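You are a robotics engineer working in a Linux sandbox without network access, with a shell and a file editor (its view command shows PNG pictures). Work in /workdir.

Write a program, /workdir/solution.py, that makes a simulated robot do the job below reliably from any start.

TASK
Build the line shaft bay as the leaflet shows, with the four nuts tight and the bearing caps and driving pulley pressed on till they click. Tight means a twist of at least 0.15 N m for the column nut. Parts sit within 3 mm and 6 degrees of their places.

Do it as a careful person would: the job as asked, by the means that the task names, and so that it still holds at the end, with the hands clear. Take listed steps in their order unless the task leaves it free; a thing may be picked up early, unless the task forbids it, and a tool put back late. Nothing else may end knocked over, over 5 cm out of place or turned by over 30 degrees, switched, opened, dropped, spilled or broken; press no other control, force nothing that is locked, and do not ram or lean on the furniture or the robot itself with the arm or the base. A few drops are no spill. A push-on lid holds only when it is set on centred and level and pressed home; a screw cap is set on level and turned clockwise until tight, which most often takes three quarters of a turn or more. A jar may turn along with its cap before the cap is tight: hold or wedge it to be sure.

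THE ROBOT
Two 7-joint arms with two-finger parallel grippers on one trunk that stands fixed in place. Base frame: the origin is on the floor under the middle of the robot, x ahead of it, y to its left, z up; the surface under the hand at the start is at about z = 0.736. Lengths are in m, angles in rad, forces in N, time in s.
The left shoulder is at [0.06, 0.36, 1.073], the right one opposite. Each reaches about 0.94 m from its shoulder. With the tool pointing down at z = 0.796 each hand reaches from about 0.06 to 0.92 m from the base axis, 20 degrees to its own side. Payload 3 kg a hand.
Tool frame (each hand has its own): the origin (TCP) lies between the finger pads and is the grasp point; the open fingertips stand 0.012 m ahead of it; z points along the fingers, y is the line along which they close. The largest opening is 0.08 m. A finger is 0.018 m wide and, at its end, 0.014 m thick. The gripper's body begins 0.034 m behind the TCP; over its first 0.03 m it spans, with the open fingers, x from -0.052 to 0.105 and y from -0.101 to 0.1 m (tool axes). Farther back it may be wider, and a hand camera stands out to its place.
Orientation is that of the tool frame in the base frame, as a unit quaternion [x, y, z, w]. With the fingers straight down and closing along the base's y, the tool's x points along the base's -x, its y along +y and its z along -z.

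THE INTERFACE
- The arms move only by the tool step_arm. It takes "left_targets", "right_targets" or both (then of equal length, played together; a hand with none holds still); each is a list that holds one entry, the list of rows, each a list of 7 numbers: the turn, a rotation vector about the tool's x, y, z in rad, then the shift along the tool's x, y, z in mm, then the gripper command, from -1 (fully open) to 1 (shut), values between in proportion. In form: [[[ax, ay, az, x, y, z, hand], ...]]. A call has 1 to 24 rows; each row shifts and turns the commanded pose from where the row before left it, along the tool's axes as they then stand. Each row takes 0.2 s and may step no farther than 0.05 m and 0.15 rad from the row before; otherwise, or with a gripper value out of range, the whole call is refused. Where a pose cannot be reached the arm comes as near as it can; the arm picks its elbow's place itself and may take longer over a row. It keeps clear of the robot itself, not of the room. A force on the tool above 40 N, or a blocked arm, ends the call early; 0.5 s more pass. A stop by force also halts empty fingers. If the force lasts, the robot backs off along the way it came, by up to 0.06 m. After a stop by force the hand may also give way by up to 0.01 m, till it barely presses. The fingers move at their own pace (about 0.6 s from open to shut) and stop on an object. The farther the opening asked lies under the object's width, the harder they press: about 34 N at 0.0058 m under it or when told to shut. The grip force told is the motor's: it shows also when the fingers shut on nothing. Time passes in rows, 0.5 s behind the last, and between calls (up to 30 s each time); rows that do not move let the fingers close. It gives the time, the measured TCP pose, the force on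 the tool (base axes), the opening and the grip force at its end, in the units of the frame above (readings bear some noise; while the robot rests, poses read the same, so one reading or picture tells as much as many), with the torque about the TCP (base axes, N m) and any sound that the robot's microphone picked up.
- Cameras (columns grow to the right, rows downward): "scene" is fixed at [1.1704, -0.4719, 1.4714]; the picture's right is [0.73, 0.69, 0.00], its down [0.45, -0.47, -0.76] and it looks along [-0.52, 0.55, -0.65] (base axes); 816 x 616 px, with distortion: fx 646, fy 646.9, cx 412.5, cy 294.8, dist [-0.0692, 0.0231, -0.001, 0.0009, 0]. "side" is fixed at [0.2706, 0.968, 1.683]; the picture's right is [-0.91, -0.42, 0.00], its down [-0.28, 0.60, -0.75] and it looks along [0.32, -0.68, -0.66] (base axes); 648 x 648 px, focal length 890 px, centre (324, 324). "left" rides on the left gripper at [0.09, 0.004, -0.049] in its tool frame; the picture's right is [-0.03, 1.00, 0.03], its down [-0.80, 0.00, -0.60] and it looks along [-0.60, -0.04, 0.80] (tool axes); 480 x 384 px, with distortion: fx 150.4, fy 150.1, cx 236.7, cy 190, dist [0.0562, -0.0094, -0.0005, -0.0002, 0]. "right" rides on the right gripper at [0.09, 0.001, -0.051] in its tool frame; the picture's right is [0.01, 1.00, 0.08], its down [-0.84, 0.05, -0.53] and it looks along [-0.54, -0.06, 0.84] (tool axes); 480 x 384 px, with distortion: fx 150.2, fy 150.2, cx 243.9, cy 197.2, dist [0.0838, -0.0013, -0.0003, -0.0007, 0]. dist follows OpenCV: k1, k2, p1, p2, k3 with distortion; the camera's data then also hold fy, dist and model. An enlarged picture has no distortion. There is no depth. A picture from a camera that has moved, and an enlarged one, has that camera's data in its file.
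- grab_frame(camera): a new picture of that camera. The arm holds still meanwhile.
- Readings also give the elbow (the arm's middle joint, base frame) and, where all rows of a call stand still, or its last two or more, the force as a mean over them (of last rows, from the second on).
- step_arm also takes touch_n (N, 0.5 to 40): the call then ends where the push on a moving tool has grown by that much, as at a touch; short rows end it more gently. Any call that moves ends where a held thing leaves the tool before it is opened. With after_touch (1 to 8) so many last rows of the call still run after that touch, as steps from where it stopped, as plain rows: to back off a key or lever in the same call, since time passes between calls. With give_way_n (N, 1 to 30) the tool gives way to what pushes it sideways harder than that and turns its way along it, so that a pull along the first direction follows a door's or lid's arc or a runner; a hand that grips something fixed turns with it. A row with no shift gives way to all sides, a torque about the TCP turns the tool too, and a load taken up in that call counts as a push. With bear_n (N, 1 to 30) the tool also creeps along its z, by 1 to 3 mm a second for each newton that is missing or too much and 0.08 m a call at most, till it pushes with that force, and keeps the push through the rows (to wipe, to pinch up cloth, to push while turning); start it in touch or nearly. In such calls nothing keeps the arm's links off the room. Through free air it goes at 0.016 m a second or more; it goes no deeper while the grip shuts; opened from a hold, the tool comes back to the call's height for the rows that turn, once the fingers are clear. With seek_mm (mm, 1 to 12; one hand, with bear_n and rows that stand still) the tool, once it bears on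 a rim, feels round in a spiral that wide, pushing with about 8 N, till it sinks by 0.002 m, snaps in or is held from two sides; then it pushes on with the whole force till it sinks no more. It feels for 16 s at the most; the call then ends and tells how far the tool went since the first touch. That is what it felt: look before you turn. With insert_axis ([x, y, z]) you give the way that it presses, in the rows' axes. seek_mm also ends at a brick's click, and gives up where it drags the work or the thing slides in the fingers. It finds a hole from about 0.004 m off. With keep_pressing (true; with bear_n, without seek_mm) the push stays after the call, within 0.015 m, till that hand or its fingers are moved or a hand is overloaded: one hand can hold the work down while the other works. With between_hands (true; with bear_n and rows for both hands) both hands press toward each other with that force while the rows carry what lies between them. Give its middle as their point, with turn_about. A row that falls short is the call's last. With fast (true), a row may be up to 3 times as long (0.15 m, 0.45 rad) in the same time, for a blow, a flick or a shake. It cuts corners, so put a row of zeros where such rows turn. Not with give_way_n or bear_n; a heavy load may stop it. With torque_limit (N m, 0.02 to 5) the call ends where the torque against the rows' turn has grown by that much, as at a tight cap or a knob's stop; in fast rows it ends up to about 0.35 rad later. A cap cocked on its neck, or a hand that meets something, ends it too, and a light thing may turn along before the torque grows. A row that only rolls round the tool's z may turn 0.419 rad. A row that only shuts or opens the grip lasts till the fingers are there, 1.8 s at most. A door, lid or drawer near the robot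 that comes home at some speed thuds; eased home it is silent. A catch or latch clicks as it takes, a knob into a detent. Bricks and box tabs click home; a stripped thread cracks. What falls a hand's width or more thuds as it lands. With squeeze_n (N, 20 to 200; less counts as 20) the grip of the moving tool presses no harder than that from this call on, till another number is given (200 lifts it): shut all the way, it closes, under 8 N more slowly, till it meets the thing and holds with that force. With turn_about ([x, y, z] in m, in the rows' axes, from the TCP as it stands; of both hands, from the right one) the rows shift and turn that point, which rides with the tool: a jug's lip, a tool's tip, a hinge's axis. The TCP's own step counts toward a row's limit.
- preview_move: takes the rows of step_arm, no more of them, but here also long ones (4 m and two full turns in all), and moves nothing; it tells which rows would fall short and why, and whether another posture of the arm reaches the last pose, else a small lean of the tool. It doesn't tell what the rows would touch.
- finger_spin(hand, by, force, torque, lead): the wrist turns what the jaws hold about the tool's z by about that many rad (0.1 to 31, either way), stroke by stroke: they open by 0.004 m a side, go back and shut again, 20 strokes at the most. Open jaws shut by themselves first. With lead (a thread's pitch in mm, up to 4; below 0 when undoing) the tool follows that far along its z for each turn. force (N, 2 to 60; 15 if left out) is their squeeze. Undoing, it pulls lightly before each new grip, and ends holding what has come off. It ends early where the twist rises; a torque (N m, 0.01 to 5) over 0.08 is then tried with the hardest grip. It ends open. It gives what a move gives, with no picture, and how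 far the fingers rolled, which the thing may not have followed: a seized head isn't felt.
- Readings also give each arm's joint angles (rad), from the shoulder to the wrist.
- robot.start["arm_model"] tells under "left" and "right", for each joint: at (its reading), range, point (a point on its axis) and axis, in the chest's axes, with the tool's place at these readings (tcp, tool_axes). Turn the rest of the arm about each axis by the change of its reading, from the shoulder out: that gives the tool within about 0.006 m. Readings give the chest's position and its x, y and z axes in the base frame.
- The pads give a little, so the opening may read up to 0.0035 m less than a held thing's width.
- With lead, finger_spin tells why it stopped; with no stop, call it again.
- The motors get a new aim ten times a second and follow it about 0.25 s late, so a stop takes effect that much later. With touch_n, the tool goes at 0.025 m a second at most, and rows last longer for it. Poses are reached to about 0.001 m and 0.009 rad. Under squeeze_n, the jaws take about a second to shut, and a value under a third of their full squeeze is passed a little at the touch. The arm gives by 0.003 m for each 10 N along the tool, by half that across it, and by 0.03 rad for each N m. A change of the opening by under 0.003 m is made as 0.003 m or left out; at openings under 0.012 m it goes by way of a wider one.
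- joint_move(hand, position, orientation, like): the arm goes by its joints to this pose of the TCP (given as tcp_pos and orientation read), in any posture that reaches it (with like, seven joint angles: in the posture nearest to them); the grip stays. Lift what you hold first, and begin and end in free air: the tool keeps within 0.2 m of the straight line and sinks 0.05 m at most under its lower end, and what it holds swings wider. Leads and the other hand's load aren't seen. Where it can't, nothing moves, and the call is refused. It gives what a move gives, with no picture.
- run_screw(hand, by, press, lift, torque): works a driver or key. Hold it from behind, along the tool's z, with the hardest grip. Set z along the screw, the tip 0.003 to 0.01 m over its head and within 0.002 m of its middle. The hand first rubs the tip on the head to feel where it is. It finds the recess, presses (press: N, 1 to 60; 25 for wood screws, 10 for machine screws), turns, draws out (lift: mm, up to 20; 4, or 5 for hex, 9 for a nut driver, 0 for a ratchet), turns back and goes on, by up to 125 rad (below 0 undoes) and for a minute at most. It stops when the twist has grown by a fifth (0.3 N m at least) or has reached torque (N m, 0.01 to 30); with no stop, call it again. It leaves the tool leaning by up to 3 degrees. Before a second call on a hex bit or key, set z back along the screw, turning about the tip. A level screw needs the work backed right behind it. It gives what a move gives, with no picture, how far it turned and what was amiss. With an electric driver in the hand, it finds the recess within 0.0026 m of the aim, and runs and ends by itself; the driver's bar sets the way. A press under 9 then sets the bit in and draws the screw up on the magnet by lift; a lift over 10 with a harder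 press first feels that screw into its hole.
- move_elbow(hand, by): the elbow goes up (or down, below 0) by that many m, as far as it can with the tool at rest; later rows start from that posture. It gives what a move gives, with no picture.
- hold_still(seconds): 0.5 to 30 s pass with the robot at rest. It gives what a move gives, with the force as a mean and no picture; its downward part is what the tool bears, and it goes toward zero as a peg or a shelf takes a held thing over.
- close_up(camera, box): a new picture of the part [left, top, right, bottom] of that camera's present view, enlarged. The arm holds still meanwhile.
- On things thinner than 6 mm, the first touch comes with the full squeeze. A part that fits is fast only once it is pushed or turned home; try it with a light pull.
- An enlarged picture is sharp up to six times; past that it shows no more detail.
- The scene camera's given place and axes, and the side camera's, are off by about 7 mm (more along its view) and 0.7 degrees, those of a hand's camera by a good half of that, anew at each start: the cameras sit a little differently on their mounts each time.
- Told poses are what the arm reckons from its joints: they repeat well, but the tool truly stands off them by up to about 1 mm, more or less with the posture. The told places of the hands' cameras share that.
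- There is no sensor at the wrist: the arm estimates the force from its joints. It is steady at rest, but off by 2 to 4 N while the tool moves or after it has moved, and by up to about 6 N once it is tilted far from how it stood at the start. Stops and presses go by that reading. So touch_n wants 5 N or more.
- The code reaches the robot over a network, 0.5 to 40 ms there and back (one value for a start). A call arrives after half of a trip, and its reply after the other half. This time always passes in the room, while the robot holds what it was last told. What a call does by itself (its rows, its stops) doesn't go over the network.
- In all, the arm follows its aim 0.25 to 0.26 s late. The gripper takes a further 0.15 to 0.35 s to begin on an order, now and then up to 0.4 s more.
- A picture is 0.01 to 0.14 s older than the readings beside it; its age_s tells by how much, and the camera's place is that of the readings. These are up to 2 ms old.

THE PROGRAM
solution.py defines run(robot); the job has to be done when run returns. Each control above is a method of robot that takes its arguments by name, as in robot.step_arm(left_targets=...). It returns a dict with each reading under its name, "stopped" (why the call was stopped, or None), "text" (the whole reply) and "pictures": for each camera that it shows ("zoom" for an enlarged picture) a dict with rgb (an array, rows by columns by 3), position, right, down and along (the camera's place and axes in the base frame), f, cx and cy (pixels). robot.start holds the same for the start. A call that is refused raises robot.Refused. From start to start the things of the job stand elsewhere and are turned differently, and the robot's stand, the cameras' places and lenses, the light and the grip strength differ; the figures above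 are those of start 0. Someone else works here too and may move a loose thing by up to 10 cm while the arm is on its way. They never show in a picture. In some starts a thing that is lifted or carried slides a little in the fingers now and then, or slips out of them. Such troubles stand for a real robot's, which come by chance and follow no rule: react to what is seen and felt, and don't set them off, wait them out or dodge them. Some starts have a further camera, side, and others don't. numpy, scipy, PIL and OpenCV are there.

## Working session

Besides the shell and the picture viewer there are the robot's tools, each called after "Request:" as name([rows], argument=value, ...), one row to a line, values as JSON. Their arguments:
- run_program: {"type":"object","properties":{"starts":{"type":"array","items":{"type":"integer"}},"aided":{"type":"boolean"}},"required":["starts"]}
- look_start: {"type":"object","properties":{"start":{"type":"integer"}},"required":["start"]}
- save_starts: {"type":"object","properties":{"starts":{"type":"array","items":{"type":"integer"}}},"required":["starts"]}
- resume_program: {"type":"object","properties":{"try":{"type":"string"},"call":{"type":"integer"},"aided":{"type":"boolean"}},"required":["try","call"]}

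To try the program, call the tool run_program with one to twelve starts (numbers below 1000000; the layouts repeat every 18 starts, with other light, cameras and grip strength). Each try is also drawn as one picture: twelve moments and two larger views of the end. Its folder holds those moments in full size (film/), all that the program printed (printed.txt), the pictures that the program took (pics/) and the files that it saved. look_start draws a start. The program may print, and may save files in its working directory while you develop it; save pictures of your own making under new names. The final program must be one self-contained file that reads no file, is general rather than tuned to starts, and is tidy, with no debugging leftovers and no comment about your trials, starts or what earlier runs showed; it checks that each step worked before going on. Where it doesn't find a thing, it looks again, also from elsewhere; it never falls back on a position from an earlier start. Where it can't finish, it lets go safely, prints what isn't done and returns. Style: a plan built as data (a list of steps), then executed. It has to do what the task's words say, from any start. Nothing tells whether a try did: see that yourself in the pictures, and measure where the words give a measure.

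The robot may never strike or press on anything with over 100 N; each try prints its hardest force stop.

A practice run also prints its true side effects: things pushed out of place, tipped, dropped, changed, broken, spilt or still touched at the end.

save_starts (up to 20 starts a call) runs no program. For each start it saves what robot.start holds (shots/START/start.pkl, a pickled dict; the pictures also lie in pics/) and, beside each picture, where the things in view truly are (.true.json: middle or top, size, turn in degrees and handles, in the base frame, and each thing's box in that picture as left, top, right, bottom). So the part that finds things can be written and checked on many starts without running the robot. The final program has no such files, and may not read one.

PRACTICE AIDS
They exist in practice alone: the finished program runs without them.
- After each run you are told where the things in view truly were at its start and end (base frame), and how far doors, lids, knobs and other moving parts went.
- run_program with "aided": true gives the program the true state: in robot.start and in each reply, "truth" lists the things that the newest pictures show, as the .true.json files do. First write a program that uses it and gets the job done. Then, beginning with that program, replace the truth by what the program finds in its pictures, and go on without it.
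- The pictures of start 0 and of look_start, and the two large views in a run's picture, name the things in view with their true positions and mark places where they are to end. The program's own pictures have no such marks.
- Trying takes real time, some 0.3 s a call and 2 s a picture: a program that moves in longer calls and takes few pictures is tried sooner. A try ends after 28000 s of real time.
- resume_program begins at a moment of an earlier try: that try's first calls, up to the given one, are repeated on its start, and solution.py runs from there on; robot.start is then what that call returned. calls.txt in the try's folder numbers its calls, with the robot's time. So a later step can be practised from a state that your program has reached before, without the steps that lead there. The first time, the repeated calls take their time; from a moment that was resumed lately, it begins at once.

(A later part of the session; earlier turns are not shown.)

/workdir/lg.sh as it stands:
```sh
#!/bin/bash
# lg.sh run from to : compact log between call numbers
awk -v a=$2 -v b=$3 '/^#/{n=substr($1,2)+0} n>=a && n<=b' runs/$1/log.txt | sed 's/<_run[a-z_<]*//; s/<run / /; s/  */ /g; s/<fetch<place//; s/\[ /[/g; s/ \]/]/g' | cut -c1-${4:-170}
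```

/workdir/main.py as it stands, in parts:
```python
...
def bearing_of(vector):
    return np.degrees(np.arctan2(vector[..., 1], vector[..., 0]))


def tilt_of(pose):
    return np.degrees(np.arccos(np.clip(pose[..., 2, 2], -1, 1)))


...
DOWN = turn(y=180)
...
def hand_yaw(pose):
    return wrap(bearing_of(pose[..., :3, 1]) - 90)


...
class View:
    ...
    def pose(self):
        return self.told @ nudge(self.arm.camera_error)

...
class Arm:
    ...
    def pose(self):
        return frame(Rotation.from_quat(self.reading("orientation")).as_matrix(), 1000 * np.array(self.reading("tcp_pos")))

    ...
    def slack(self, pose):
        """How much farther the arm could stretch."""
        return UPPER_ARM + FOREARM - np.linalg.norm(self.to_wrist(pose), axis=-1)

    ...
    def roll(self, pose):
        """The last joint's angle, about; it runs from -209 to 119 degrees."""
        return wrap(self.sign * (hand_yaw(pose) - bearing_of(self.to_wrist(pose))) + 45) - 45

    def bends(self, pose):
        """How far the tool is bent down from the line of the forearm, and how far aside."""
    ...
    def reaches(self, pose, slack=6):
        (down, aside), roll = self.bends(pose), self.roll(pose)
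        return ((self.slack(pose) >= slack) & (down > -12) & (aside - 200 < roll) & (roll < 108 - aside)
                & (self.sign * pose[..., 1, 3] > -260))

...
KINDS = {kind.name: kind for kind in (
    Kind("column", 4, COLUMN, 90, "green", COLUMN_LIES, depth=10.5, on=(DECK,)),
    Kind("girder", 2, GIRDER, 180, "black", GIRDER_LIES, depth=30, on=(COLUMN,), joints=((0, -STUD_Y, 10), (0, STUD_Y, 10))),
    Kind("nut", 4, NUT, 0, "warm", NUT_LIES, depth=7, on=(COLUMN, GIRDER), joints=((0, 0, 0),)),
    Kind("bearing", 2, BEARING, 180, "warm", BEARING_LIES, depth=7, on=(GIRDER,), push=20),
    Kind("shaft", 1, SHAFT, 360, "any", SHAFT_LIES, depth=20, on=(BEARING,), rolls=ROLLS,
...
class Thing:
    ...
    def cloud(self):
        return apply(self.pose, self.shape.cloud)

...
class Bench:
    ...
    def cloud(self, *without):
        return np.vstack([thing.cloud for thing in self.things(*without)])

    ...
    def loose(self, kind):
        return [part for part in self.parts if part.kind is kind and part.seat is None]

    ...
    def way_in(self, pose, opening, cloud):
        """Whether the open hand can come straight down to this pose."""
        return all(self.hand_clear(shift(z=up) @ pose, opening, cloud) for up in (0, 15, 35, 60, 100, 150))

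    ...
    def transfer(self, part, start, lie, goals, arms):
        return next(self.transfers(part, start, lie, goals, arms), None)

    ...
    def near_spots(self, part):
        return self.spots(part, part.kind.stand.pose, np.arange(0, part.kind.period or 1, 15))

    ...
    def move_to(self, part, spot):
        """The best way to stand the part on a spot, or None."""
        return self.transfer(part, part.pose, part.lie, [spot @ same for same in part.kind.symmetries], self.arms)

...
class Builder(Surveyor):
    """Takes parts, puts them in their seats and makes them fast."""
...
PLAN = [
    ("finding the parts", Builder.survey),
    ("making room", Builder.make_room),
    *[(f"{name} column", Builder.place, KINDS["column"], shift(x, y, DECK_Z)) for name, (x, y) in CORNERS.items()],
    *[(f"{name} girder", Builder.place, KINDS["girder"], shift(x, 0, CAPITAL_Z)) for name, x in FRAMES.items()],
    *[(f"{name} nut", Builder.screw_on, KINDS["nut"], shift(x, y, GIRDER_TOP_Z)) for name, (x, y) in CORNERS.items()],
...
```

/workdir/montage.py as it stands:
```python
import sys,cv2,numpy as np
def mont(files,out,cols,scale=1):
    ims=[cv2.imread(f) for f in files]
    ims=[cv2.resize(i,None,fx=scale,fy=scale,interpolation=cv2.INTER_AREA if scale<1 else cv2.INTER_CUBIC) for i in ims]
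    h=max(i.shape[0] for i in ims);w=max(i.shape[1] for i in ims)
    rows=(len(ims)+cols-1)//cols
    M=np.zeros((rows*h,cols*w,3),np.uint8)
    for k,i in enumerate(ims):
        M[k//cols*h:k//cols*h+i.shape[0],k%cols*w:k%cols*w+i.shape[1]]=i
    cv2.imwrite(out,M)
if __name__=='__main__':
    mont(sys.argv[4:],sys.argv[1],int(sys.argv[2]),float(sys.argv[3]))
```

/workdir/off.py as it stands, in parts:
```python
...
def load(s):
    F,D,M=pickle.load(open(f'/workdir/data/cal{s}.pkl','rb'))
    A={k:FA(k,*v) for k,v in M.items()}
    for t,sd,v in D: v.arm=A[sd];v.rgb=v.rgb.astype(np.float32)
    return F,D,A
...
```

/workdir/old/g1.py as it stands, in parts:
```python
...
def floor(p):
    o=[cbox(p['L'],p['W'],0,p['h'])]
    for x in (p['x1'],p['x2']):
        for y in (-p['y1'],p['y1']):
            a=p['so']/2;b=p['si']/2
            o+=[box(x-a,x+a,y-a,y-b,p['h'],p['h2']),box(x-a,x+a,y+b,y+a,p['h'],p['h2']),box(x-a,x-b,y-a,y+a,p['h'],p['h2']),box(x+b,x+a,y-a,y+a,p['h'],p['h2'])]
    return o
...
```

```bash
cd /workdir && ./lg.sh 030_start6 978 1000 260 | grep -v "fit" ; echo; ./lg.sh 030_start6 1040 1056 260 | grep -v fit
```

```text
#978 t1379 step l arrive<touch_end<press_on p[742.7 52.3 909.9] F[1.5 2.6 3.3] M-0.05 g0.0/29 
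 TAKE pulley 1 right w52 cost30 [589. -61. 777.] yaw-150 tilt14 roll-183 bend[15. 10.] slack221 -> [762. -184. 908.] yaw95 tilt10 roll-78 bend[58. 10.] slack76
#979 t1385 step r go<travel<take p[557.3 -160.6 1053.2] F[1.1 -0.1 -1.4] M-0.04 g58.8/0 J[0.1 -0.1 0.3 2.3 0.1 0.8 -2.6]
#980 t1387 step r go<travel<take p[575.5 -102.8 1053.5] F[1. -1.2 -1.6] M-0.05 g58.8/0 J[0.2 0. 0.3 2.2 0.2 0.8 -3.] | right hand out of reach, approached as far as the arm can: row 4 (row 4: the arm would meet the other arm; short by 0.008 m and 0.052 rad)
#981 t1388 step r go<travel<take p[588.5 -60.1 855.9] F[0.5 0.7 -0.3] M-0.02 g58.8/0 J[0.2 0.5 0.3 2.1 0.1 0.4 -3.3]
#982 t1390 step r take<take<fetch p[588.4 -60.2 856.2] F[0.6 1.1 -0.9] M0.04 g73.9/0 
#983 t1391 hold r look<sight<take p[588.5 -60.2 856.3] F[0.6 1.1 -1.] M0.04 g73.9/0 
#985 t1392 step r take<take<fetch p[586.2 -59.7 810.6] F[0.3 0.6 -0.1] M-0.09 g73.9/0 
#986 t1393 hold r look<sight<take p[586. -59.3 810.9] F[0. 0.7 0.] M-0.12 g73.9/0 
#988 t1394 step r arrive<take<take p[586. -59.3 775.3] F[0.1 0.1 -0.9] M-0.06 g73.9/0 
#989 t1396 step r take<take<fetch p[586.3 -59.6 775.1] F[0.5 0.1 -0.5] M-0.04 g51.2/38 
#990 t1397 step r take<take<fetch p[586.3 -60. 800.7] F[0.6 1.7 -2.2] M-0.17 g51.2/38 
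#991 t1398 hold r sight_held<take<take p[586.2 -59.9 800.6] F[0.4 1.9 -2.2] M-0.16 g51.2/38 
#993 t1400 step r go<travel<sight_end p[586.3 -59.6 963.6] F[0.8 0.3 -1.7] M-0.03 g51.2/38 J[0.1 0.3 0.4 2.1 0.1 0.6 -3.3] | right hand out of reach, approached as far as the arm can: row 5 (row 5: the arm would meet the other arm; short by 0.009 m and 0.0 rad
#994 t1401 step r go<travel<sight_end p[586.1 -59. 965.3] F[0.9 0.2 -2.1] M0.01 g51.2/38 J[0.1 0.3 0.4 2.1 0.1 0.6 -3.3] | right hand out of reach, approached as far as the arm can: row 1 (row 1: the arm would meet the other arm; short by 0.016 m and 0.122 rad
#995 t1403 step r go<travel<sight_end p[586.2 -59.2 964.1] F[1. 0.4 -1.4] M0.08 g51.2/38 J[0.1 0.3 0.4 2.1 0.1 0.6 -3.3] | right hand out of reach, approached as far as the arm can: row 1 (row 1: the arm would meet the other arm; short by 0.015 m and 0.14 rad)
#996 t1404 hold r look<sight_seat<sight_end p[586.2 -59.2 964.1] F[1.1 0.4 -1.4] M0.07 g51.2/38 
!! driving pulley: the seat of the pulley is not to be seen
#998 t1406 step l let_go<recover p[742.4 52.4 950.] F[-2. 1.1 1.5] M-0.10 g8.0/0 
#999 t1407 step r let_go<recover p[586.4 -59. 1001.9] F[1.3 0.4 -2.] M-0.18 g51.2/38 
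#1000 t1408 step l go<rest<travel p[742.6 52.3 1054.6] F[0.4 1.7 2.7] M-0.12 g8.0/0 J[0.6 0.7 -0.2 1.1 0.1 1.4 -1.1]

#1040 t1470 hold r sight_held<take<take p[585. -58.5 800.5] F[0.2 0.3 -2.4] M-0.24 g50.6/38 
#1042 t1471 step r go<travel<sight_end p[585.8 -58.1 973.3] F[0.1 0.2 -1.8] M-0.21 g50.6/38 J[-0. 0.3 0.6 2.1 -0.2 0.7 -3.]
#1043 t1472 step r go<travel<sight_end p[590.5 -61.2 973.3] F[1.1 0.5 -0.9] M-0.13 g50.6/38 J[-0. 0.3 0.6 2.1 -0.2 0.7 -2.9] | right hand out of reach, approached as far as the arm can: row 1 (row 1: the arm would meet the other arm; short by 0.009 m and 0.087
#1044 t1473 step r go<travel<sight_end p[590.1 -61.3 973.2] F[0.6 0.5 -0.6] M-0.20 g50.6/38 J[-0. 0.3 0.6 2.1 -0.2 0.7 -2.9] | right hand out of reach, approached as far as the arm can: row 1 (row 1: the arm would meet the other arm; short by 0.016 m and 0.14 
#1045 t1474 hold r look<sight_seat<sight_end p[590.1 -61.3 973.2] F[0.6 0.3 -0.7] M-0.17 g50.6/38 
#1047 t1474 step r sight_end<slide_on<press_on p[590.1 -61.3 973.2] F[0.7 0.4 -0.6] M-0.19 g50.6/38 right hand out of reach, approached as far as the arm can: row 1 (row 1: the arm would meet the other arm; short by 0.012 m and 0.14 rad)
#1048 t1476 hold r look<sight_seat<sight_end p[590.1 -61.3 973.1] F[0.6 0.4 -0.7] M-0.20 g50.6/38 
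#1051 t1476 step r slide_on<press_on p[590.1 -61.3 973.2] F[0.8 0.5 -0.6] M-0.21 g50.6/38 right hand out of reach, approached as far as the arm can: row 1 (row 1: the arm would meet the other arm; short by 0.015 m and 0.122 rad)
#1052 t1477 step r arrive<slide_on<press_on p[590.1 -61.3 973.2] F[0.7 0.5 -0.7] M-0.19 g50.6/38 right hand out of reach, approached as far as the arm can: row 1 (row 1: the arm would meet the other arm; short by 0.015 m and 0.122 rad)
#1053 t1478 step r arrive<slide_on<press_on p[590.1 -61.3 973.2] F[0.8 0.6 -0.8] M-0.19 g50.6/38 right hand out of reach, approached as far as the arm can: row 1 (row 1: the arm would meet the other arm; short by 0.015 m and 0.14 rad)
#1054 t1479 step r arrive<slide_on<press_on p[590.1 -61.3 973.2] F[0.6 0.4 -0.5] M-0.17 g50.6/38 right hand out of reach, approached as far as the arm can: row 1 (row 1: the arm would meet the other arm; short by 0.015 m and 0.14 rad)
#1055 t1479 step r slide_on<press_on {'touch_n': 7} p[590.1 -61.3 973.1] F[0.8 0.5 -0.7] M-0.20 g50.6/38 right hand out of reach, approached as far as the arm can: row 1 (row 1: the arm would meet the other arm; short by 0.003 m and 0.035 rad)
#1056 t1480 step r slide_on<press_on {'touch_n': 7} p[590.1 -61.3 973.2] F[0.6 0.5 -0.7] M-0.19 g50.6/37 right hand out of reach, approached as far as the arm can: row 1 (row 1: the arm would meet the other arm; short by 0.003 m and 0.035 rad)
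```

```bash
cd /workdir && ./lg.sh 030_start7 1086 1106 220 | grep -v "fit.*identify"; python3 montage.py v/a.png 2 1 runs/030_start7/ov/313.jpg runs/030_start7/ov/306.jpg runs/030_start9/ov/306.jpg runs/030_start9/ov/299.jpg
```

```text
#1086 t1430 step r take<take<fetch p[505. -415.8 804.] F[1. -0.3 -0.8] M0.02 g73.5/0 
#1087 t1432 hold r look<sight<take p[504.8 -415.8 804.] F[1.2 0. -1.5] M-0.02 g73.5/0 
 fit353 sight<take<take PULLEY met 0.71 len 443 x [-0.08 -0.08 0.44 0. 0. 0.03]
#1089 t1433 step r arrive<take<take p[505.6 -415.7 768.6] F[0.2 -0.2 -0.4] M0.24 g73.5/0 
#1090 t1435 step r take<take<fetch p[505.6 -415.7 768.6] F[0.2 -0.4 -0.6] M0.25 g50.5/30 
#1091 t1436 step r take<take<fetch p[505.3 -415.1 793.] F[0. -0.8 -2.4] M-0.11 g50.5/30 
#1092 t1437 hold r sight_held<take<take p[505.4 -415.2 792.9] F[0. -0.8 -2.5] M-0.11 g50.5/30 
 fit354 sight_held<take<take PULLEY met 0.90 len 200 x [0.18 -0.2 -0.41 0.01 0.25 0.02]
#1094 t1438 step r go<travel<sight_end p[504.8 -416. 905.6] F[0.3 -0.2 -1.2] M0.04 g0.0/20 J[-0. -0. -0.1 2.6 0. 0.6 -1.1] | stopped in row 4 (right hand): the held thing left the tool; the commanded pose is now the meas
!! driving pulley: the pulley slipped out of the fingers
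#1095 t1440 step l let_go<recover p[774.1 -170.1 935.4] F[-2.2 -0.9 1.1] M0.29 g8.1/0 
#1096 t1442 step r let_go<recover p[504.7 -415.6 945.7] F[0.3 -0.2 -2.4] M0.23 g8.1/0 
#1097 t1443 step l go<rest<travel p[773.7 -169.9 1044.] F[-3.1 -1.2 1.1] M0.30 g8.1/0 J[0. 1.3 1.2 1. -0.9 0.6 -1.4]
#1098 t1449 step l go<rest<travel p[430.9 558.8 1041.4] F[-0.8 0.4 -0.2] M-0.05 g8.1/0 J[-2.4 0.8 2. 2.5 -0.8 1.2 0.1]
#1099 t1450 step l go<rest<travel p[428.8 560.8 1044.2] F[-0.2 -0.8 -1.3] M-0.04 g8.1/0 J[-2.4 0.8 2.1 2.5 -0.7 1.2 0.1]
#1100 t1457 join l straighten<rest<travel {'hand': 'left', 'position': [0.4288, 0.5608, 1.0442], 'orientation': [0.0, 1.0, -0.002, -0.002], 'like': [0.499, 0.272, 0.126, 1.845, -0.04, 1.025, 0.642]} p[428.4 560.7 1044.1]
#1101 t1458 step r go<travel<stands p[504.8 -416. 1034.6] F[0.4 0.9 -0.1] M0.19 g8.1/0 J[-0. -0.3 -0.1 2.4 -0. 0.9 -1.1]
#1102 t1461 step r go<travel<stands p[640.4 -430.2 1034.7] F[0.8 0. -1.2] M0.16 g8.1/0 J[-0. 0.4 -0.1 1.6 -0. 1.5 -0.1]
#1103 t1462 step r stands<find_parts<recover p[640.2 -430.1 1034.2] F[0.3 -0.4 -0.3] M0.20 g80.0/0 
#1104 t1464 hold r look<scan<find_parts p[640.2 -430.1 1034.2] F[0.3 -0.3 -0.4] M0.17 g80.0/0 
 ID [647. -220.] pul0:0.75 pul1:0.71 pul2:0.27 ADDED
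```

View /workdir/v/a.png

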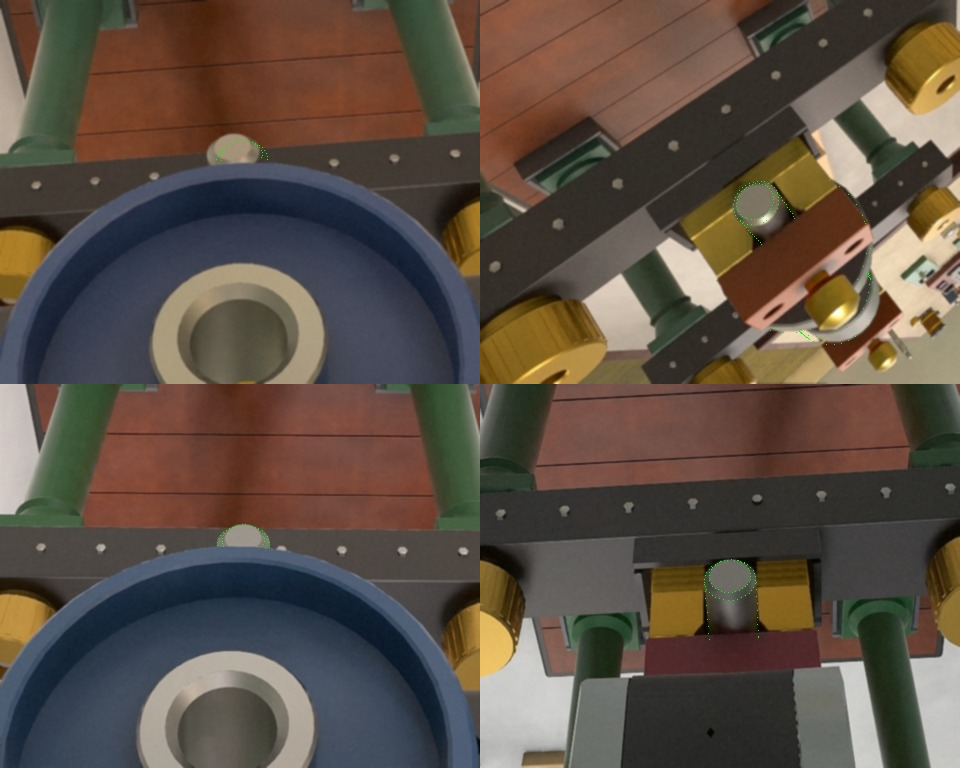

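```bash
cd /workdir && ./lg.sh 030_start15 140 170 250 | grep -v "fit.*identify" | grep -v " hold "| cut -c1-230; echo; cat runs/030_*/log.txt | grep "out of reach" | grep -v "meet the other" | sed 's/<_run[a-z_<]*//; s/  */ /g; s/hand out of reach, approached as far as the arm can//; s/F\[[^]]*\]//' | cut -c1-260 | head -40
```

```text
#141 t166 step l set_down<relay<make_room p[552.1 24.1 852.3] F[-2.3 0.2 -1.3] M0.02 g23.4/37 
#142 t168 step l set_down<relay<make_room {'touch_n': 6} p[552.6 24.2 848.3] F[-2.8 1.3 2.4] M0.04 g23.4/37 
#143 t170 step l release<set_down<relay p[552.6 24.2 848.4] F[-2.4 1.1 -0.7] M0.05 g31.5/0 
#144 t171 step l release<set_down<relay p[552.2 24.7 890.9] F[-2. 2. 0.2] M-0.04 g31.4/0 
 TAKE bearing 0 left w16 cost74 [823. 7. 768.] yaw161 tilt30 roll-174 bend[17. 3.] slack37 -> [560. 84. 768.] yaw30 tilt30 roll50 bend[47. 23.] slack163
#145 t172 step l go<travel<take p[551.5 25.1 912.8] F[-2. 1. 1.2] M-0.28 g31.4/0 J[0.5 0.3 0.1 2.1 0.2 0.6 -1.2]
#146 t176 step l go<travel<take p[823.8 6.1 914.2] F[-2. 2.1 0.3] M-0.24 g31.4/0 J[0.3 0.9 0.2 1.3 -0.4 0.5 -2.8]
#147 t177 step l go<travel<take p[822.6 7.6 848.9] F[-2.2 1.8 -0.4] M-0.33 g31.4/0 J[0.3 1. 0.2 1.2 -0.4 0.4 -2.8]
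#148 t178 step l take<take<make_room p[823.1 8.2 849.] F[-2.3 1.7 -0.4] M-0.28 g38.4/0 
 fit58 sight<take<take BEARING met 0.82 len 282 x [-0.03 0.29 0.55 0. 0. 0.53]
 fit59 sight<take<take BEARING met 0.82 len 282 x [-0.03 0.29 0.55 0. 0. -3.44]
 fit60 sight<take<take BEARING met 0.82 len 282 x [-0.03 -0.7 0.54 0. 0. 4.5]
#151 t181 step l take<take<make_room p[823.5 8.3 803.9] F[-2.3 1.3 -1.9] M-0.18 g38.4/0 
 fit61 sight<take<take BEARING met 0.80 len 560 x [0.05 -0.06 0.34 0. 0. -0.02]
#154 t183 step l arrive<take<take p[823.3 5.5 777.8] F[-2.7 1.7 -0.2] M-0.27 g38.6/0 stops so far: 1, the hardest at 40 N | stopped in row 3 (left hand): the force on the tool passed its limit at 40 N (the readings are from after 
!! making room: the left arm was stopped: stopped in row 3 (left hand): the force on the tool passed its limit at 40 N (the readings are from after the stop); the commanded pose is now the measured one
#155 t185 step l let_go<recover p[823.3 6.2 817.3] F[-1.1 2.3 1.2] M-0.30 g46.6/0 stops so far: 1, the hardest at 40 N
 TAKE bearing 0 left w16 cost74 [823. 8. 769.] yaw161 tilt30 roll-174 bend[17. 3.] slack37 -> [560. 84. 768.] yaw30 tilt30 roll50 bend[47. 23.] slack163
#156 t186 step l go<travel<take p[823.5 6.1 913.1] F[-0.3 3. -1.3] M-0.20 g46.6/0 J[0.3 0.9 0.2 1.2 -0.5 0.5 -2.8] | stops so far: 1, the hardest at 40 N
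#157 t187 step l go<travel<take p[823.5 8.1 849.4] F[-2.7 2. -1.] M-0.24 g46.6/0 J[0.3 1. 0.2 1.2 -0.5 0.4 -2.7] | stops so far: 1, the hardest at 40 N
#158 t188 step l take<take<make_room p[823.3 7.2 849.6] F[-2.4 2.3 -1.5] M-0.24 g37.4/0 stops so far: 1, the hardest at 40 N
 fit62 sight<take<take BEARING met 0.82 len 282 x [0.19 0.09 0.02 0. 0. 0.06]
 fit63 sight<take<take BEARING met 0.82 len 282 x [0.19 1.09 0.03 0. 0. -3.91]
 fit64 sight<take<take BEARING met 0.82 len 282 x [-0.8 -0.91 0.04 0. 0. 4.03]
#161 t190 step l take<take<make_room p[823.3 7.8 804.4] F[-0.7 1.7 -0.2] M-0.08 g37.4/0 stops so far: 1, the hardest at 40 N
 fit65 sight<take<take BEARING met 0.80 len 560 x [-0. -0.08 0.02 0. 0. -0.04]
#164 t193 step l arrive<take<take p[823.5 7.7 769.8] F[-0.9 1.2 -1.5] M-0.20 g37.4/0 stops so far: 1, the hardest at 40 N
#165 t194 step l take<take<make_room p[823.3 7.8 769.3] F[-1.9 1.9 -1.5] M-0.11 g15.7/37 stops so far: 1, the hardest at 40 N
#166 t195 step l take<take<make_room p[823.4 7.7 793.7] F[-2.4 2.1 -1.4] M-0.27 g15.7/37 stops so far: 1, the hardest at 40 N
 fit66 sight_held<take<take BEARING met 0.72 len 218 x [0.12 -0.15 -0.25 -0.01 -0.08 0.05]
#169 t197 step l go<travel<set_down p[823.3 7.4 824.2] F[-3.5 0. 0.] M-0.11 g15.7/37 J[0.3 1.1 0.2 1.2 -0.5 0.4 -2.7] | stops so far: 1, the hardest at 40 N
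#170 t203 step l go<travel<set_down p[620. 66.2 823.6] F[-0.9 1.4 -1.7] M0.03 g15.7/37 J[0.7 0.9 -0.4 1.3 0.3 1.5 -0.1] | stops so far: 1, the hardest at 40 N

#909 t1495 step l go<travel<place p[789.5 121. 967.3]  M0.08 g31.5/28 J[ 2.9 -1.4 -1.6 1. -1.4 1.7 -0.7] | left : row 4 (row 4: joint 1 at its end (1 is at the shoulder); short by 0.029 m and 0.07 rad)
#910 t1496 step l go<travel<place p[789.4 119.3 966.9]  M0.17 g31.5/28 J[ 2.9 -1.4 -1.6 1. -1.4 1.6 -0.7] | left : row 1 (row 1: joint 1 at its end (1 is at the shoulder); short by 0.029 m and 0.07 rad)
#925 t1508 step l go<rest<travel p[766.2 86.4 972.9]  M0.15 g38.8/0 J[ 2.9 -1.4 -1.6 1.1 -1.4 1.6 -0.5] | left : row 1 (row 1: joint 1 at its end (1 is at the shoulder); short by 0.012 m and 0.0 rad)
```

```bash
cd /workdir && ./lg.sh 030_start4 388 495 250 | grep -v "fit.*identify" | grep -v " hold " | grep -v " go<" | grep -v "take" | cut -c1-250
```

```text
 fit139 sight_floor<place<screw_on DECK met 0.63 len 699 x [0.74 -0.42 0. 0. 0. 0.23]
 fit140 sight_seat<place<screw_on COLUMN met 0.58 len 304 x [1.94 0.58 -0.49 0. 0. 0.]
#406 t445 step l place<screw_on p[821.7 95.1 926.] F[-0.3 -0.3 0.6] M-0.13 g22.7/28 
 fit141 sight_held<place<screw_on NUT met 0.73 len 70 x [0.11 0.06 0.09 -0.01 -0.12 0.01]
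 fit142 sight_seat<place<screw_on COLUMN met 0.57 len 554 x [1.79 0.59 -0.41 0. 0. 0.]
#410 t447 step l arrive<place<screw_on p[821.3 94.3 916.9] F[-1.1 0.8 -0.9] M0.05 g22.7/28 
#411 t448 step l arrive<place<screw_on p[822.2 95.5 918.2] F[-1.1 -0.2 -1.1] M0.03 g22.7/28 
#412 t449 step l place<screw_on {'touch_n': 7} p[822.5 94.5 916.7] F[-2. -0.1 0.] M-0.06 g22.7/28 stopped in row 4 (left hand): the force on the tool changed by as much as was asked; the commanded pose now lies on the row's line, as far along as the 
#413 t450 step l place<screw_on {'bear_n': 12.0} p[822.7 94.4 916.6] F[-1. 0.3 11.4] M0.08 g22.7/28 
#414 t467 step l place<screw_on {'bear_n': 12.0, 'seek_mm': 2} p[821.5 96.5 916.5] F[-0.1 -1.3 8.] M0.06 g22.7/28 the left tool went since the first touch: [-0.0012, 0.0016, 0.0002]
!! far left nut: the nut does not go into its seat
#415 t468 step l let_go<recover p[821.7 97.1 951.3] F[-0.9 -0.2 -0.4] M-0.02 g22.7/28 
 fit143 sight_held<set_down<let_go NUT met 0.77 len 72 x [-0.21 0.09 -0.2 -0.03 0.08 0.01]
#420 t475 step l set_down<let_go<recover p[577.1 109.8 766.8] F[-2.2 -0.1 -0.3] M-0.01 g22.7/28 
#421 t476 step l set_down<let_go<recover {'touch_n': 6} p[577.3 109.5 762.6] F[-0.9 -1. 3.8] M-0.01 g22.7/28 
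#422 t478 step l release<set_down<let_go p[577.3 109.7 762.6] F[-1.1 -0.4 0.] M0.00 g30.8/0 
#423 t479 step l release<set_down<let_go p[576.5 109.8 804.9] F[-1.8 -0.1 0.] M-0.01 g30.8/0 
 TAKE nut 0 left w24 cost15 [576. 112. 763.] yaw-45 tilt10 roll-20 bend[10. 3.] slack252 -> [819. 98. 910.] yaw-31 tilt10 roll-12 bend[53. 2.] slack38
 fit150 sight_floor<place<screw_on DECK met 0.63 len 699 x [0.63 -0.38 0. 0. 0. 0.24]
 fit151 sight_seat<place<screw_on COLUMN met 0.52 len 322 x [0.76 0.93 -0.35 0. 0. 0.]
#444 t499 step l place<screw_on p[821.8 96.5 924.4] F[0.4 0.3 -1.] M0.08 g22.7/28 
 fit152 sight_held<place<screw_on NUT met 0.70 len 69 x [-0.11 0.03 -0.12 0.01 0.1 -0.]
 fit153 sight_seat<place<screw_on COLUMN met 0.56 len 590 x [0.84 0.97 -0.47 0. 0. 0.]
#448 t501 step l arrive<place<screw_on p[822.3 96.3 917.8] F[-2.1 0.7 0.] M-0.01 g22.7/28 
#449 t503 step l place<screw_on {'touch_n': 7} p[822.5 96.1 916.4] F[-0.8 -0.2 0.6] M0.04 g22.7/28 stopped in row 4 (left hand): the force on the tool changed by as much as was asked; the commanded pose now lies on the row's line, as far along as the
#450 t504 step l place<screw_on {'bear_n': 12.0} p[822.9 96. 916.3] F[-2.4 -0.5 11.4] M0.01 g22.7/28 
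#451 t521 step l place<screw_on {'bear_n': 12.0, 'seek_mm': 2} p[822. 97. 916.4] F[0.5 -1.1 7.4] M0.09 g22.7/28 the left tool went since the first touch: [-0.0009, 0.0008, 0.0001]
!! far left nut: the nut does not go into its seat
#452 t522 step l let_go<recover p[821.8 98.2 950.2] F[-0.5 0.5 -0.2] M0.00 g22.7/28 
 fit154 sight_held<set_down<let_go NUT met 0.73 len 69 x [-0.01 0.08 0.12 -0.01 0.05 0.01]
#457 t528 step l set_down<let_go<recover p[579.8 108. 766.3] F[-0.5 -0.5 0.] M0.12 g22.7/28 
#458 t529 step l set_down<let_go<recover {'touch_n': 6} p[579.1 108.3 762.2] F[0.1 1.1 4.1] M0.03 g22.7/28 
#459 t531 step l release<set_down<let_go p[579.1 108.3 762.2] F[0. 0.6 -0.4] M0.01 g30.8/0 
#460 t533 step l release<set_down<let_go p[579. 108.3 804.4] F[-1. -0.1 -0.1] M-0.09 g30.8/0 
 TAKE nut 0 left w24 cost15 [577. 110. 762.] yaw-45 tilt10 roll-20 bend[10. 3.] slack249 -> [819. 98. 910.] yaw-31 tilt10 roll-12 bend[53. 2.] slack38
 fit158 sight_floor<place<screw_on DECK met 0.64 len 701 x [0.55 -0.42 0. 0. 0. 0.21]
 fit159 sight_seat<place<screw_on COLUMN met 0.51 len 316 x [0.4 0.49 -0.12 0. 0. 0.]
#481 t554 step l place<screw_on p[819.3 97.6 926.] F[-0.1 -0.5 0.] M-0.05 g22.7/29 
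 fit160 sight_held<place<screw_on NUT met 0.74 len 69 x [0.11 0.04 -0.13 -0. -0.23 0.]
 fit161 sight_seat<place<screw_on COLUMN met 0.55 len 590 x [0.51 0.6 -0.12 0. 0. 0.]
#485 t556 step l arrive<place<screw_on p[819.3 97.5 917.5] F[-0.4 -0.6 0.2] M0.11 g22.7/28 
#486 t557 step l place<screw_on {'touch_n': 7} p[820.3 96.9 909.3] F[-1.7 1.2 3.1] M-0.05 g22.7/28 
#487 t558 step l place<screw_on {'bear_n': 12.0} p[820.2 97.2 909.1] F[-2.8 1.5 10.6] M-0.06 g22.7/28 
#488 t560 step l release<place<screw_on p[820.1 97.3 909.2] F[-0.9 0.1 1.1] M-0.05 g30.8/0 
#489 t562 step l release<place<screw_on p[820.7 97.1 947.5] F[-1.1 -1.6 0.1] M-0.02 g30.8/0 
 fit162 inspect<place<screw_on NUT met 0.79 len 88 x [-0.21 -0.07 -0.07 -0.11 -0.33 -0.]
#494 t566 step l screw_on p[818.9 97.9 957.6] F[-1.2 0.3 0.1] M0.02 g33.9/0 
 fit163 locate<screw_on NUT met 0.87 len 88 x [-0.13 0.02 -0. 0. 0. 0.]
 fit164 locate<screw_on NUT met 0.84 len 88 x [0.02 -0.01 1.87 0. 0. 0.]
 fit165 locate<screw_on NUT met 0.80 len 88 x [0.15 -0.04 3.75 0. 0. 0.]
 fit166 locate<screw_on NUT met 0.27 len 81 x [-0.46 0.14 -0.65 0. 0. 0.]
 fit167 locate<screw_on NUT met 0.88 len 88 x [-0.3 0.06 -1.85 0. 0. 0.]
 fit168 locate<screw_on NUT met 0.89 len 88 x [-0.58 0.09 -3.62 0. 0. 0.]
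```

```bash
cd /workdir && python3 montage.py v/a.png 1 1 runs/030_start4/ov/{142,153,161}.jpg;  python3 montage.py v/b.png 1 1 runs/030_start15/ov/061.jpg; ./lg.sh 030_start15 151 154 600 | grep -v fit
```

```text
#151 t181 step l take<take<make_room p[823.5 8.3 803.9] F[-2.3 1.3 -1.9] M-0.18 g38.4/0 
#152 t182 hold l look<sight<take p[823.2 8. 803.9] F[-2.2 1.5 -1.8] M-0.24 g38.4/0 
#154 t183 step l arrive<take<take p[823.3 5.5 777.8] F[-2.7 1.7 -0.2] M-0.27 g38.6/0 stops so far: 1, the hardest at 40 N | stopped in row 3 (left hand): the force on the tool passed its limit at 40 N (the readings are from after the stop); the commanded pose is now the measured one
!! making room: the left arm was stopped: stopped in row 3 (left hand): the force on the tool passed its limit at 40 N (the readings are from after the stop); the commanded pose is now the measured one
```

View /workdir/v/a.png

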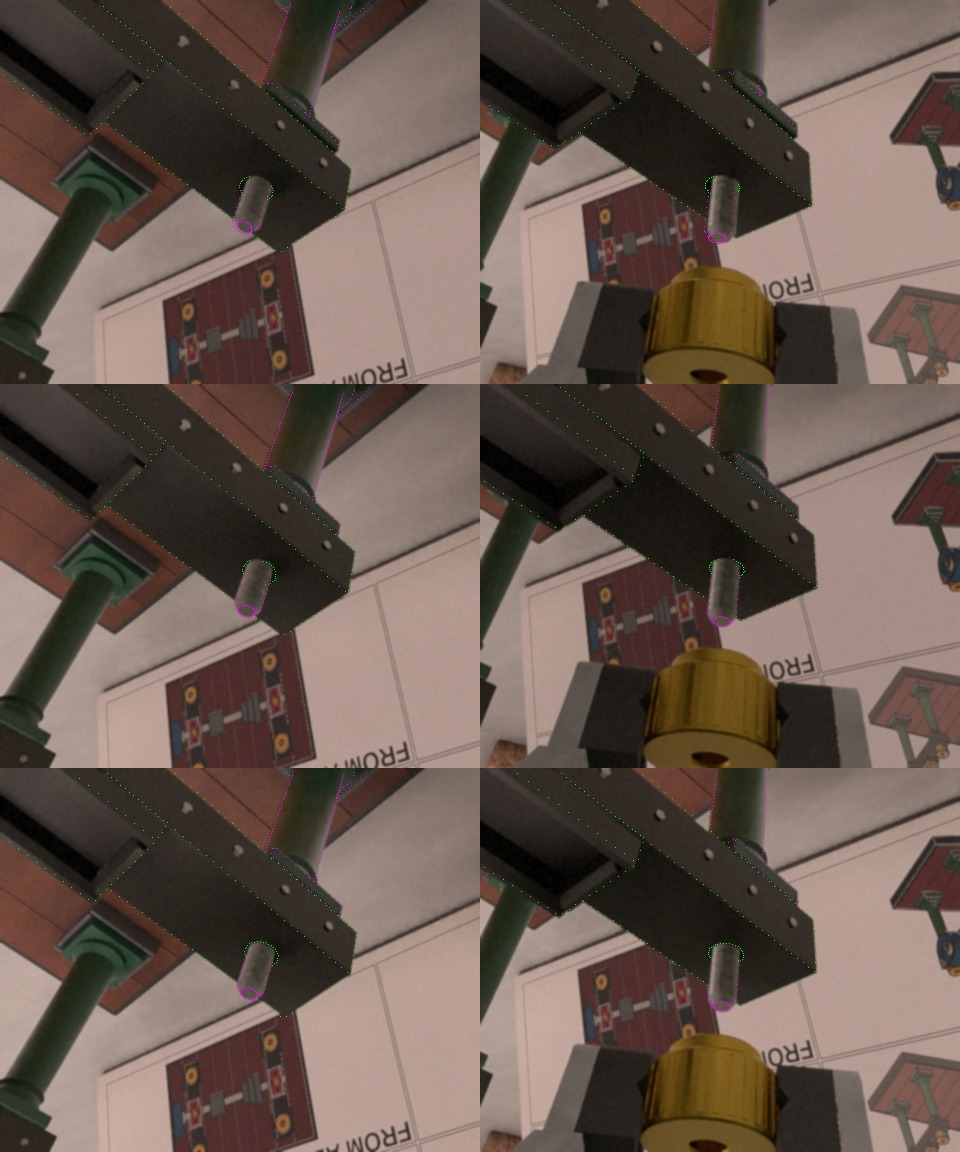

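View /workdir/v/b.png

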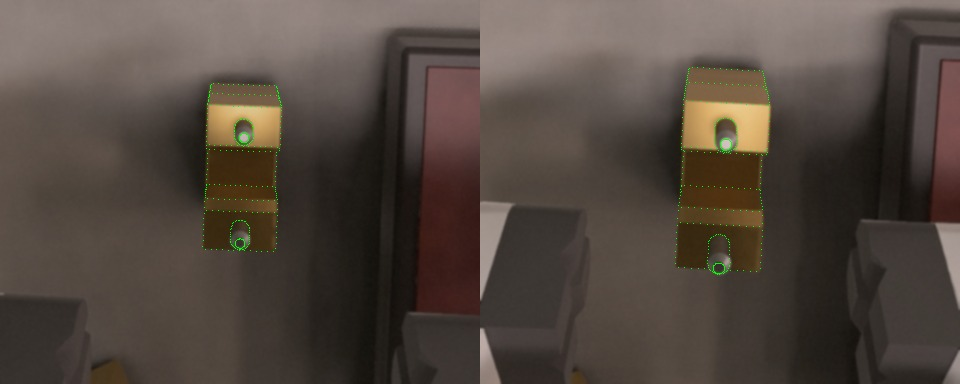

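```bash
cd /workdir && cat > cj.py <<'E'
import re,glob,sys,numpy as np
for f in sorted(glob.glob(f'runs/{sys.argv[1]}_*/log.txt')):
    last={};n=0
    for l in open(f):
        m=re.match(r'#(\d+) t\d+ (\w+) (\w) (\S+).* p\[([^]]*)\].*J\[([^]]*)\]',l)
        if ' join ' in l: last.pop(l.split()[3],None);n+=1
        if m:
            J=np.array(m[6].split(),float);p=np.array(m[5].split(),float).round();s=m[3]
            if s in last and abs(last[s][0][2])<=1<abs(J[2]): print(f[5:16],m[1],s,m[4][:22],last[s][1],last[s][0][:3],'->',p,J[:3])
            last[s]=(J,p)
    print(f,'straightened',n)
E
python3 cj.py 030 | cut -c1-150 | head -70
```

```text
030_start1/ 1143 r go<rest<travel [ 739. -279. 1047.] [ 0.5  1.  -0.9] -> [ 430. -560. 1047.] [ 1.7  0.6 -2.2]
030_start1/ 1180 r go<rest<travel [ 626. -150.  856.] [ 0.7  0.4 -0.3] -> [ 614. -136.  848.] [-0.7  0.8  1.1]
030_start1/ 1249 l go<travel<take [830. -38. 952.] [0.1 1.2 0.9] -> [ 584. -128.  953.] [-0.2  1.1  1.2]
030_start1/ 1281 l go<rest<travel [565. -66. 796.] [0.6 1.1 0.6] -> [565. -65. 858.] [0.2 1.7 1.6]
runs/030_start1/log.txt straightened 2
030_start15 674 r go<rest<travel [ 640. -178.  952.] [-0.5  0.5  0.9] -> [ 641. -178. 1054.] [-0.8  0.5  1.2]
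runs/030_start15/log.txt straightened 1
runs/030_start2/log.txt straightened 1
030_start4/ 686 r go<rest<travel [ 858.  -47. 1057.] [ 0.5  0.8 -0.2] -> [ 547. -420. 1058.] [ 1.  -0.2 -1.1]
030_start4/ 895 l go<travel<take [ 429.  560. 1058.] [ 0.6 -0.7 -1. ] -> [ 772.  216. 1060.] [ 2.7 -0.9 -2.1]
runs/030_start4/log.txt straightened 2
030_start6/ 432 r go<travel<take [ 431. -560. 1054.] [-1.3 -0.5  0.7] -> [ 564.  -48. 1057.] [-1.3 -0.3  1.7]
030_start6/ 465 r go<travel<screw_on [ 430. -560. 1054.] [-1.5 -0.6  0.9] -> [ 803. -126. 1053.] [-2.6 -1.   2.4]
030_start6/ 710 l go<rest<travel [560.   0. 792.] [ 1.3  0.8 -0.7] -> [ 5.600e+02 -1.000e+00  1.054e+03] [ 1.6  0.4 -1.1]
runs/030_start6/log.txt straightened 2
030_start7/ 274 l go<rest<travel [582.   5. 884.] [-0.4  0.7  1. ] -> [ 583.    5. 1044.] [-0.7  0.4  1.3]
030_start7/ 278 r go<travel<take [ 430. -560. 1044.] [-1.2 -0.4  0.6] -> [ 584.   -0. 1042.] [-0.3  0.5  1.1]
030_start7/ 294 r go<travel<place [582.   2. 918.] [-0.2  0.7  1. ] -> [ 624. -300.  919.] [-0.9  0.5  1.1]
030_start7/ 342 r go<travel<take [ 430. -560. 1044.] [-1.4 -0.5  0.9] -> [ 589.    3. 1046.] [-1.6 -0.6  2. ]
030_start7/ 953 l go<travel<sight_end [ 640.  130. 1035.] [-0.1  0.5  0.5] -> [ 789. -132. 1035.] [-0.   1.2  1.1]
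030_start7/ 983 l go<rest<travel [ 788. -131.  961.] [-0.   1.3  1. ] -> [ 773. -169. 1045.] [0.1 1.2 1.1]
030_start7/ 1025 l go<travel<sight_end [ 430.  560. 1044.] [-1.1 -0.4  0.6] -> [ 792. -129. 1044.] [-0.   1.2  1.1]
030_start7/ 1072 l go<travel<sight_end [ 639.  130. 1035.] [-0.3  0.7  0.9] -> [ 790. -131. 1034.] [-0.1  1.3  1.3]
runs/030_start7/log.txt straightened 3
030_start8/ 772 l go<travel<take [ 429.  561. 1052.] [ 0.4 -0.6 -0.8] -> [ 595.  394. 1052.] [ 1.  -0.  -1.1]
030_start8/ 809 l go<travel<take [764. 205. 973.] [ 0.8  0.8 -0.8] -> [706. 458. 965.] [ 0.9  0.8 -1.2]
030_start8/ 822 l go<travel<place [705. 459. 837.] [ 0.8  1.  -1. ] -> [708. 457. 978.] [ 0.9  0.8 -1.2]
runs/030_start8/log.txt straightened 0
030_start9/ 680 r go<rest<travel [ 698. -143.  942.] [-0.4  0.8  0.9] -> [ 697. -145. 1043.] [-0.6  0.8  1.3]
030_start9/ 739 l go<rest<travel [ 556.   -4. 1043.] [ 1.5  0.4 -1. ] -> [ 431.  560. 1041.] [ 0.8 -0.9 -1.1]
runs/030_start9/log.txt straightened 2
```

```bash
cd /workdir && cat > st.py <<'E'
import pickle,sys,time
import main
from main import *
np.set_printoptions(precision=1,suppress=True,linewidth=200)
def ld(s,tag):
    st=pickle.load(open(f'/workdir/states/{s}_{tag}.pkl','rb'))
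    class R: start=pickle.load(open('/workdir/shots/0/start.pkl','rb'))
    B=Builder(R());b=B.bench;b.floor,b.table,b.top=st['floor'],st['table'],st['top']
    b.parts=[Thing(KINDS[k].shape,p,KINDS[k],KINDS[k].lies[l],s) for k,p,s,l in st['parts']];b.fixtures=[Thing(getattr(main,k),p) for k,p in st['fix']]
    return B,b
E
python3 - <<'E'
from st import *
B,b=ld(2,13);K=KINDS['bearing'];p=b.loose(K)[0];seat=PLAN[13][3]
goals=[b.floor@seat@s for s in K.symmetries]
print(p.pose[:3,3],goals[0][:3,3]);cl=b.cloud(p)
for a in b.arms:
  for g in p.lie.grips:
    q=goals[0]@g.pose
    if a.slack(q)>0: print(a.side,g.width,round(hand_yaw(q)),round(tilt_of(q@DOWN)),round(a.slack(q)),round(a.roll(q)),a.bends(q),a.reaches(q),b.way_in(q,g.span+7,cl),'| first',[(bool(a.reaches(p.pose@s@g.pose)),round(a.roll(p.pose@s@g.pose)),a.bends(p.pose@s@g.pose)) for s in K.symmetries])
sp=b.near_spots(p);print(len(sp))
for s in sp[:24:2]: print(s[:3,3],round(bearing_of(s[:3,0])),bool(b.transfer(p,s,K.stand,goals,b.arms)),bool(b.move_to(p,s)))
E
```

```text
[633.4 -99.4 736.2] [812.7  68.4 877.2]
left 32 -73 10 21 -53 [60.1  8. ] True True | first [(False, 119, array([54.3,  8.7])), (True, -65, array([38.5,  9.1]))]
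left 32 -73 20 41 -55 [46.6 16.3] True True | first [(False, 122, array([60.6, 16.9])), (True, -67, array([30.7, 18.4]))]
left 32 -73 30 57 -57 [34.4 24.7] True True | first [(False, 124, array([63.4, 24.4])), (True, -69, array([23.1, 27.9]))]
left 32 107 10 21 127 [60.1  8. ] False True | first [(True, -61, array([54.3,  8.7])), (False, 115, array([38.5,  9.1]))]
left 32 107 20 41 125 [46.6 16.3] False True | first [(True, -58, array([60.6, 16.9])), (False, 113, array([30.7, 18.4]))]
left 32 107 30 57 123 [34.4 24.7] False True | first [(True, -56, array([63.4, 24.4])), (False, 111, array([23.1, 27.9]))]
left 16 17 10 27 40 [57.1  6.4] True True | first [(True, -154, array([62.9,  4.3])), (True, 28, array([31.4,  4.7]))]
left 16 17 20 51 42 [41.8 13.1] True True | first [(False, -155, array([81.8,  8.2])), (True, 29, array([17. ,  9.6]))]
left 16 17 30 72 43 [27.9 19.8] True True | first [(False, -157, array([75.5, 11.4])), (True, 30, array([ 3.3, 14.3]))]
left 16 -163 10 27 -140 [57.1  6.4] True True | first [(True, 26, array([62.9,  4.3])), (True, -152, array([31.4,  4.7]))]
left 16 -163 20 51 -138 [41.8 13.1] True True | first [(False, 25, array([81.8,  8.2])), (True, -151, array([17. ,  9.6]))]
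left 16 -163 30 72 -137 [27.9 19.8] True True | first [(False, 23, array([75.5, 11.4])), (True, -150, array([ 3.3, 14.3]))]
right 16 17 20 6 13 [51.3  4.4] False True | first [(True, -148, array([56.2, 10.6])), (True, 39, array([ 6.3, 12.5]))]
right 16 17 30 30 13 [30.4  6.6] True True | first [(True, -149, array([66.8, 14.8])), (True, 40, array([-5.5, 18.8]))]
right 16 -163 20 6 -167 [51.3  4.4] False True | first [(True, 32, array([56.2, 10.6])), (True, -141, array([ 6.3, 12.5]))]
right 16 -163 30 30 -167 [30.4  6.6] True True | first [(True, 31, array([66.8, 14.8])), (True, -140, array([-5.5, 18.8]))]
48
[584.    0.  736.2] 0 True False
[584.    4.  736.2] 30 True False
[588.    0.  736.2] 45 True False
[588.    0.  736.2] 75 True False
[588.    0.  736.2] 105 True False
[588.    0.  736.2] 135 True False
[576.   36.  736.2] 0 True False
[576.   40.  736.2] 30 True False
[576.   40.  736.2] 165 True False
[580.   36.  736.2] 75 True False
[580.   36.  736.2] 105 True False
[580.   36.  736.2] 135 True False
```

```bash
cd /workdir && grep " ID " runs/030_start2/log.txt | cut -c1-100; python3 - <<'E'
import re,glob,collections
A=collections.defaultdict(list);N=collections.defaultdict(list)
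for f in glob.glob('runs/03*/log.txt')+glob.glob('runs/02[79]*/log.txt'):
    for l in open(f):
        if '== saved' in l: break
        if ' ID ' in l:
            m=sorted(((float(b),a) for a,b in re.findall(r'(\w+\d):([\d.]+)',l)),reverse=True)
            (A if 'ADDED' in l else N)[m[0][1]].append(m[0][0])
for k in A: print(k,sorted(A[k])[:10],len(A[k]),'| not',sorted(N[k])[::-1][:8])
E
```

```text
   ID [729. 359.] col0:0.84 ADDED
   ID [ 641. -102.] pul0:0.73 ADDED
   ID [602. 429.] gir0:0.82 ADDED
   ID [460. 363.] gir0:0.31 
   ID [624. -88.] nut0:0.38 bea0:0.59 cap0:0.41 ADDED
   ID [655. 358.] nut0:0.32 bea0:0.76 cap0:0.45 ADDED
   ID [506. 342.] nut0:0.30 bea0:0.76 cap0:0.38 
   ID [621. 236.] nut0:0.67 bea0:0.29 cap0:0.29 ADDED
   ID [682.  34.] nut0:0.72 bea0:0.26 cap0:0.28 ADDED
   ID [593. 345.] nut0:0.25 bea0:0.42 cap0:0.92 ADDED
   ID [624. 147.] nut0:0.67 bea0:0.29 cap0:0.28 ADDED
   ID [614.  11.] nut0:0.68 bea0:0.26 cap0:0.29 ADDED
   ID [357. 122.] nut0:0.18 bea0:0.23 cap0:0.18 
   ID [344.  69.] nut0:0.17 bea0:0.23 cap0:0.21 
   ID [880.   1.] col0:0.85 ADDED
   ID [533. 116.] gir0:0.33 
   ID [ 825. -127.] sha0:0.78 ADDED
   ID [336. -94.] nut0:0.18 bea0:0.26 cap0:0.24 
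   ID [360. -64.] nut0:0.17 bea0:0.31 cap0:0.26 
   ID [835. -27.] nut0:0.35 bea0:0.31 cap0:0.37 
   ID [841. 408.] col0:0.84 ADDED
   ID [405. 259.] gir0:0.24 
   ID [585. 563.] gir0:0.71 ADDED
   ID [506. 343.] nut0:0.37 bea0:0.79 cap0:0.37 
   ID [705. 453.] nut0:0.33 bea0:0.45 cap0:0.86 ADDED
   ID [930. -94.] col0:0.87 ADDED
gir0 [0.56, 0.67, 0.67, 0.67, 0.68, 0.7, 0.71, 0.71, 0.73, 0.74] 22 | not [0.39, 0.37, 0.36, 0.36, 0.33, 0.33, 0.31, 0.31]
bea0 [0.59, 0.63, 0.64, 0.66, 0.67, 0.67, 0.69, 0.69, 0.7, 0.7] 22 | not [0.79, 0.76, 0.47, 0.41, 0.39, 0.39, 0.37, 0.36]
nut0 [0.55, 0.55, 0.58, 0.6, 0.6, 0.61, 0.61, 0.62, 0.62, 0.62] 44 | not [0.54, 0.52, 0.35, 0.35, 0.34]
cap0 [0.76, 0.79, 0.79, 0.81, 0.82, 0.82, 0.83, 0.84, 0.85, 0.85] 22 | not [0.82, 0.53, 0.46, 0.37, 0.36, 0.35, 0.35, 0.29]
col0 [0.62, 0.65, 0.66, 0.7, 0.72, 0.72, 0.72, 0.73, 0.73, 0.75] 43 | not [0.26, 0.25, 0.19, 0.15, 0.13]
pul0 [0.63, 0.68, 0.71, 0.71, 0.71, 0.72, 0.73, 0.73, 0.75, 0.76] 11 | not []
sha0 [0.66, 0.71, 0.72, 0.74, 0.75, 0.76, 0.78, 0.78, 0.78, 0.8] 11 | not [0.26, 0.24, 0.24, 0.23, 0.22, 0.22, 0.19, 0.18]
```

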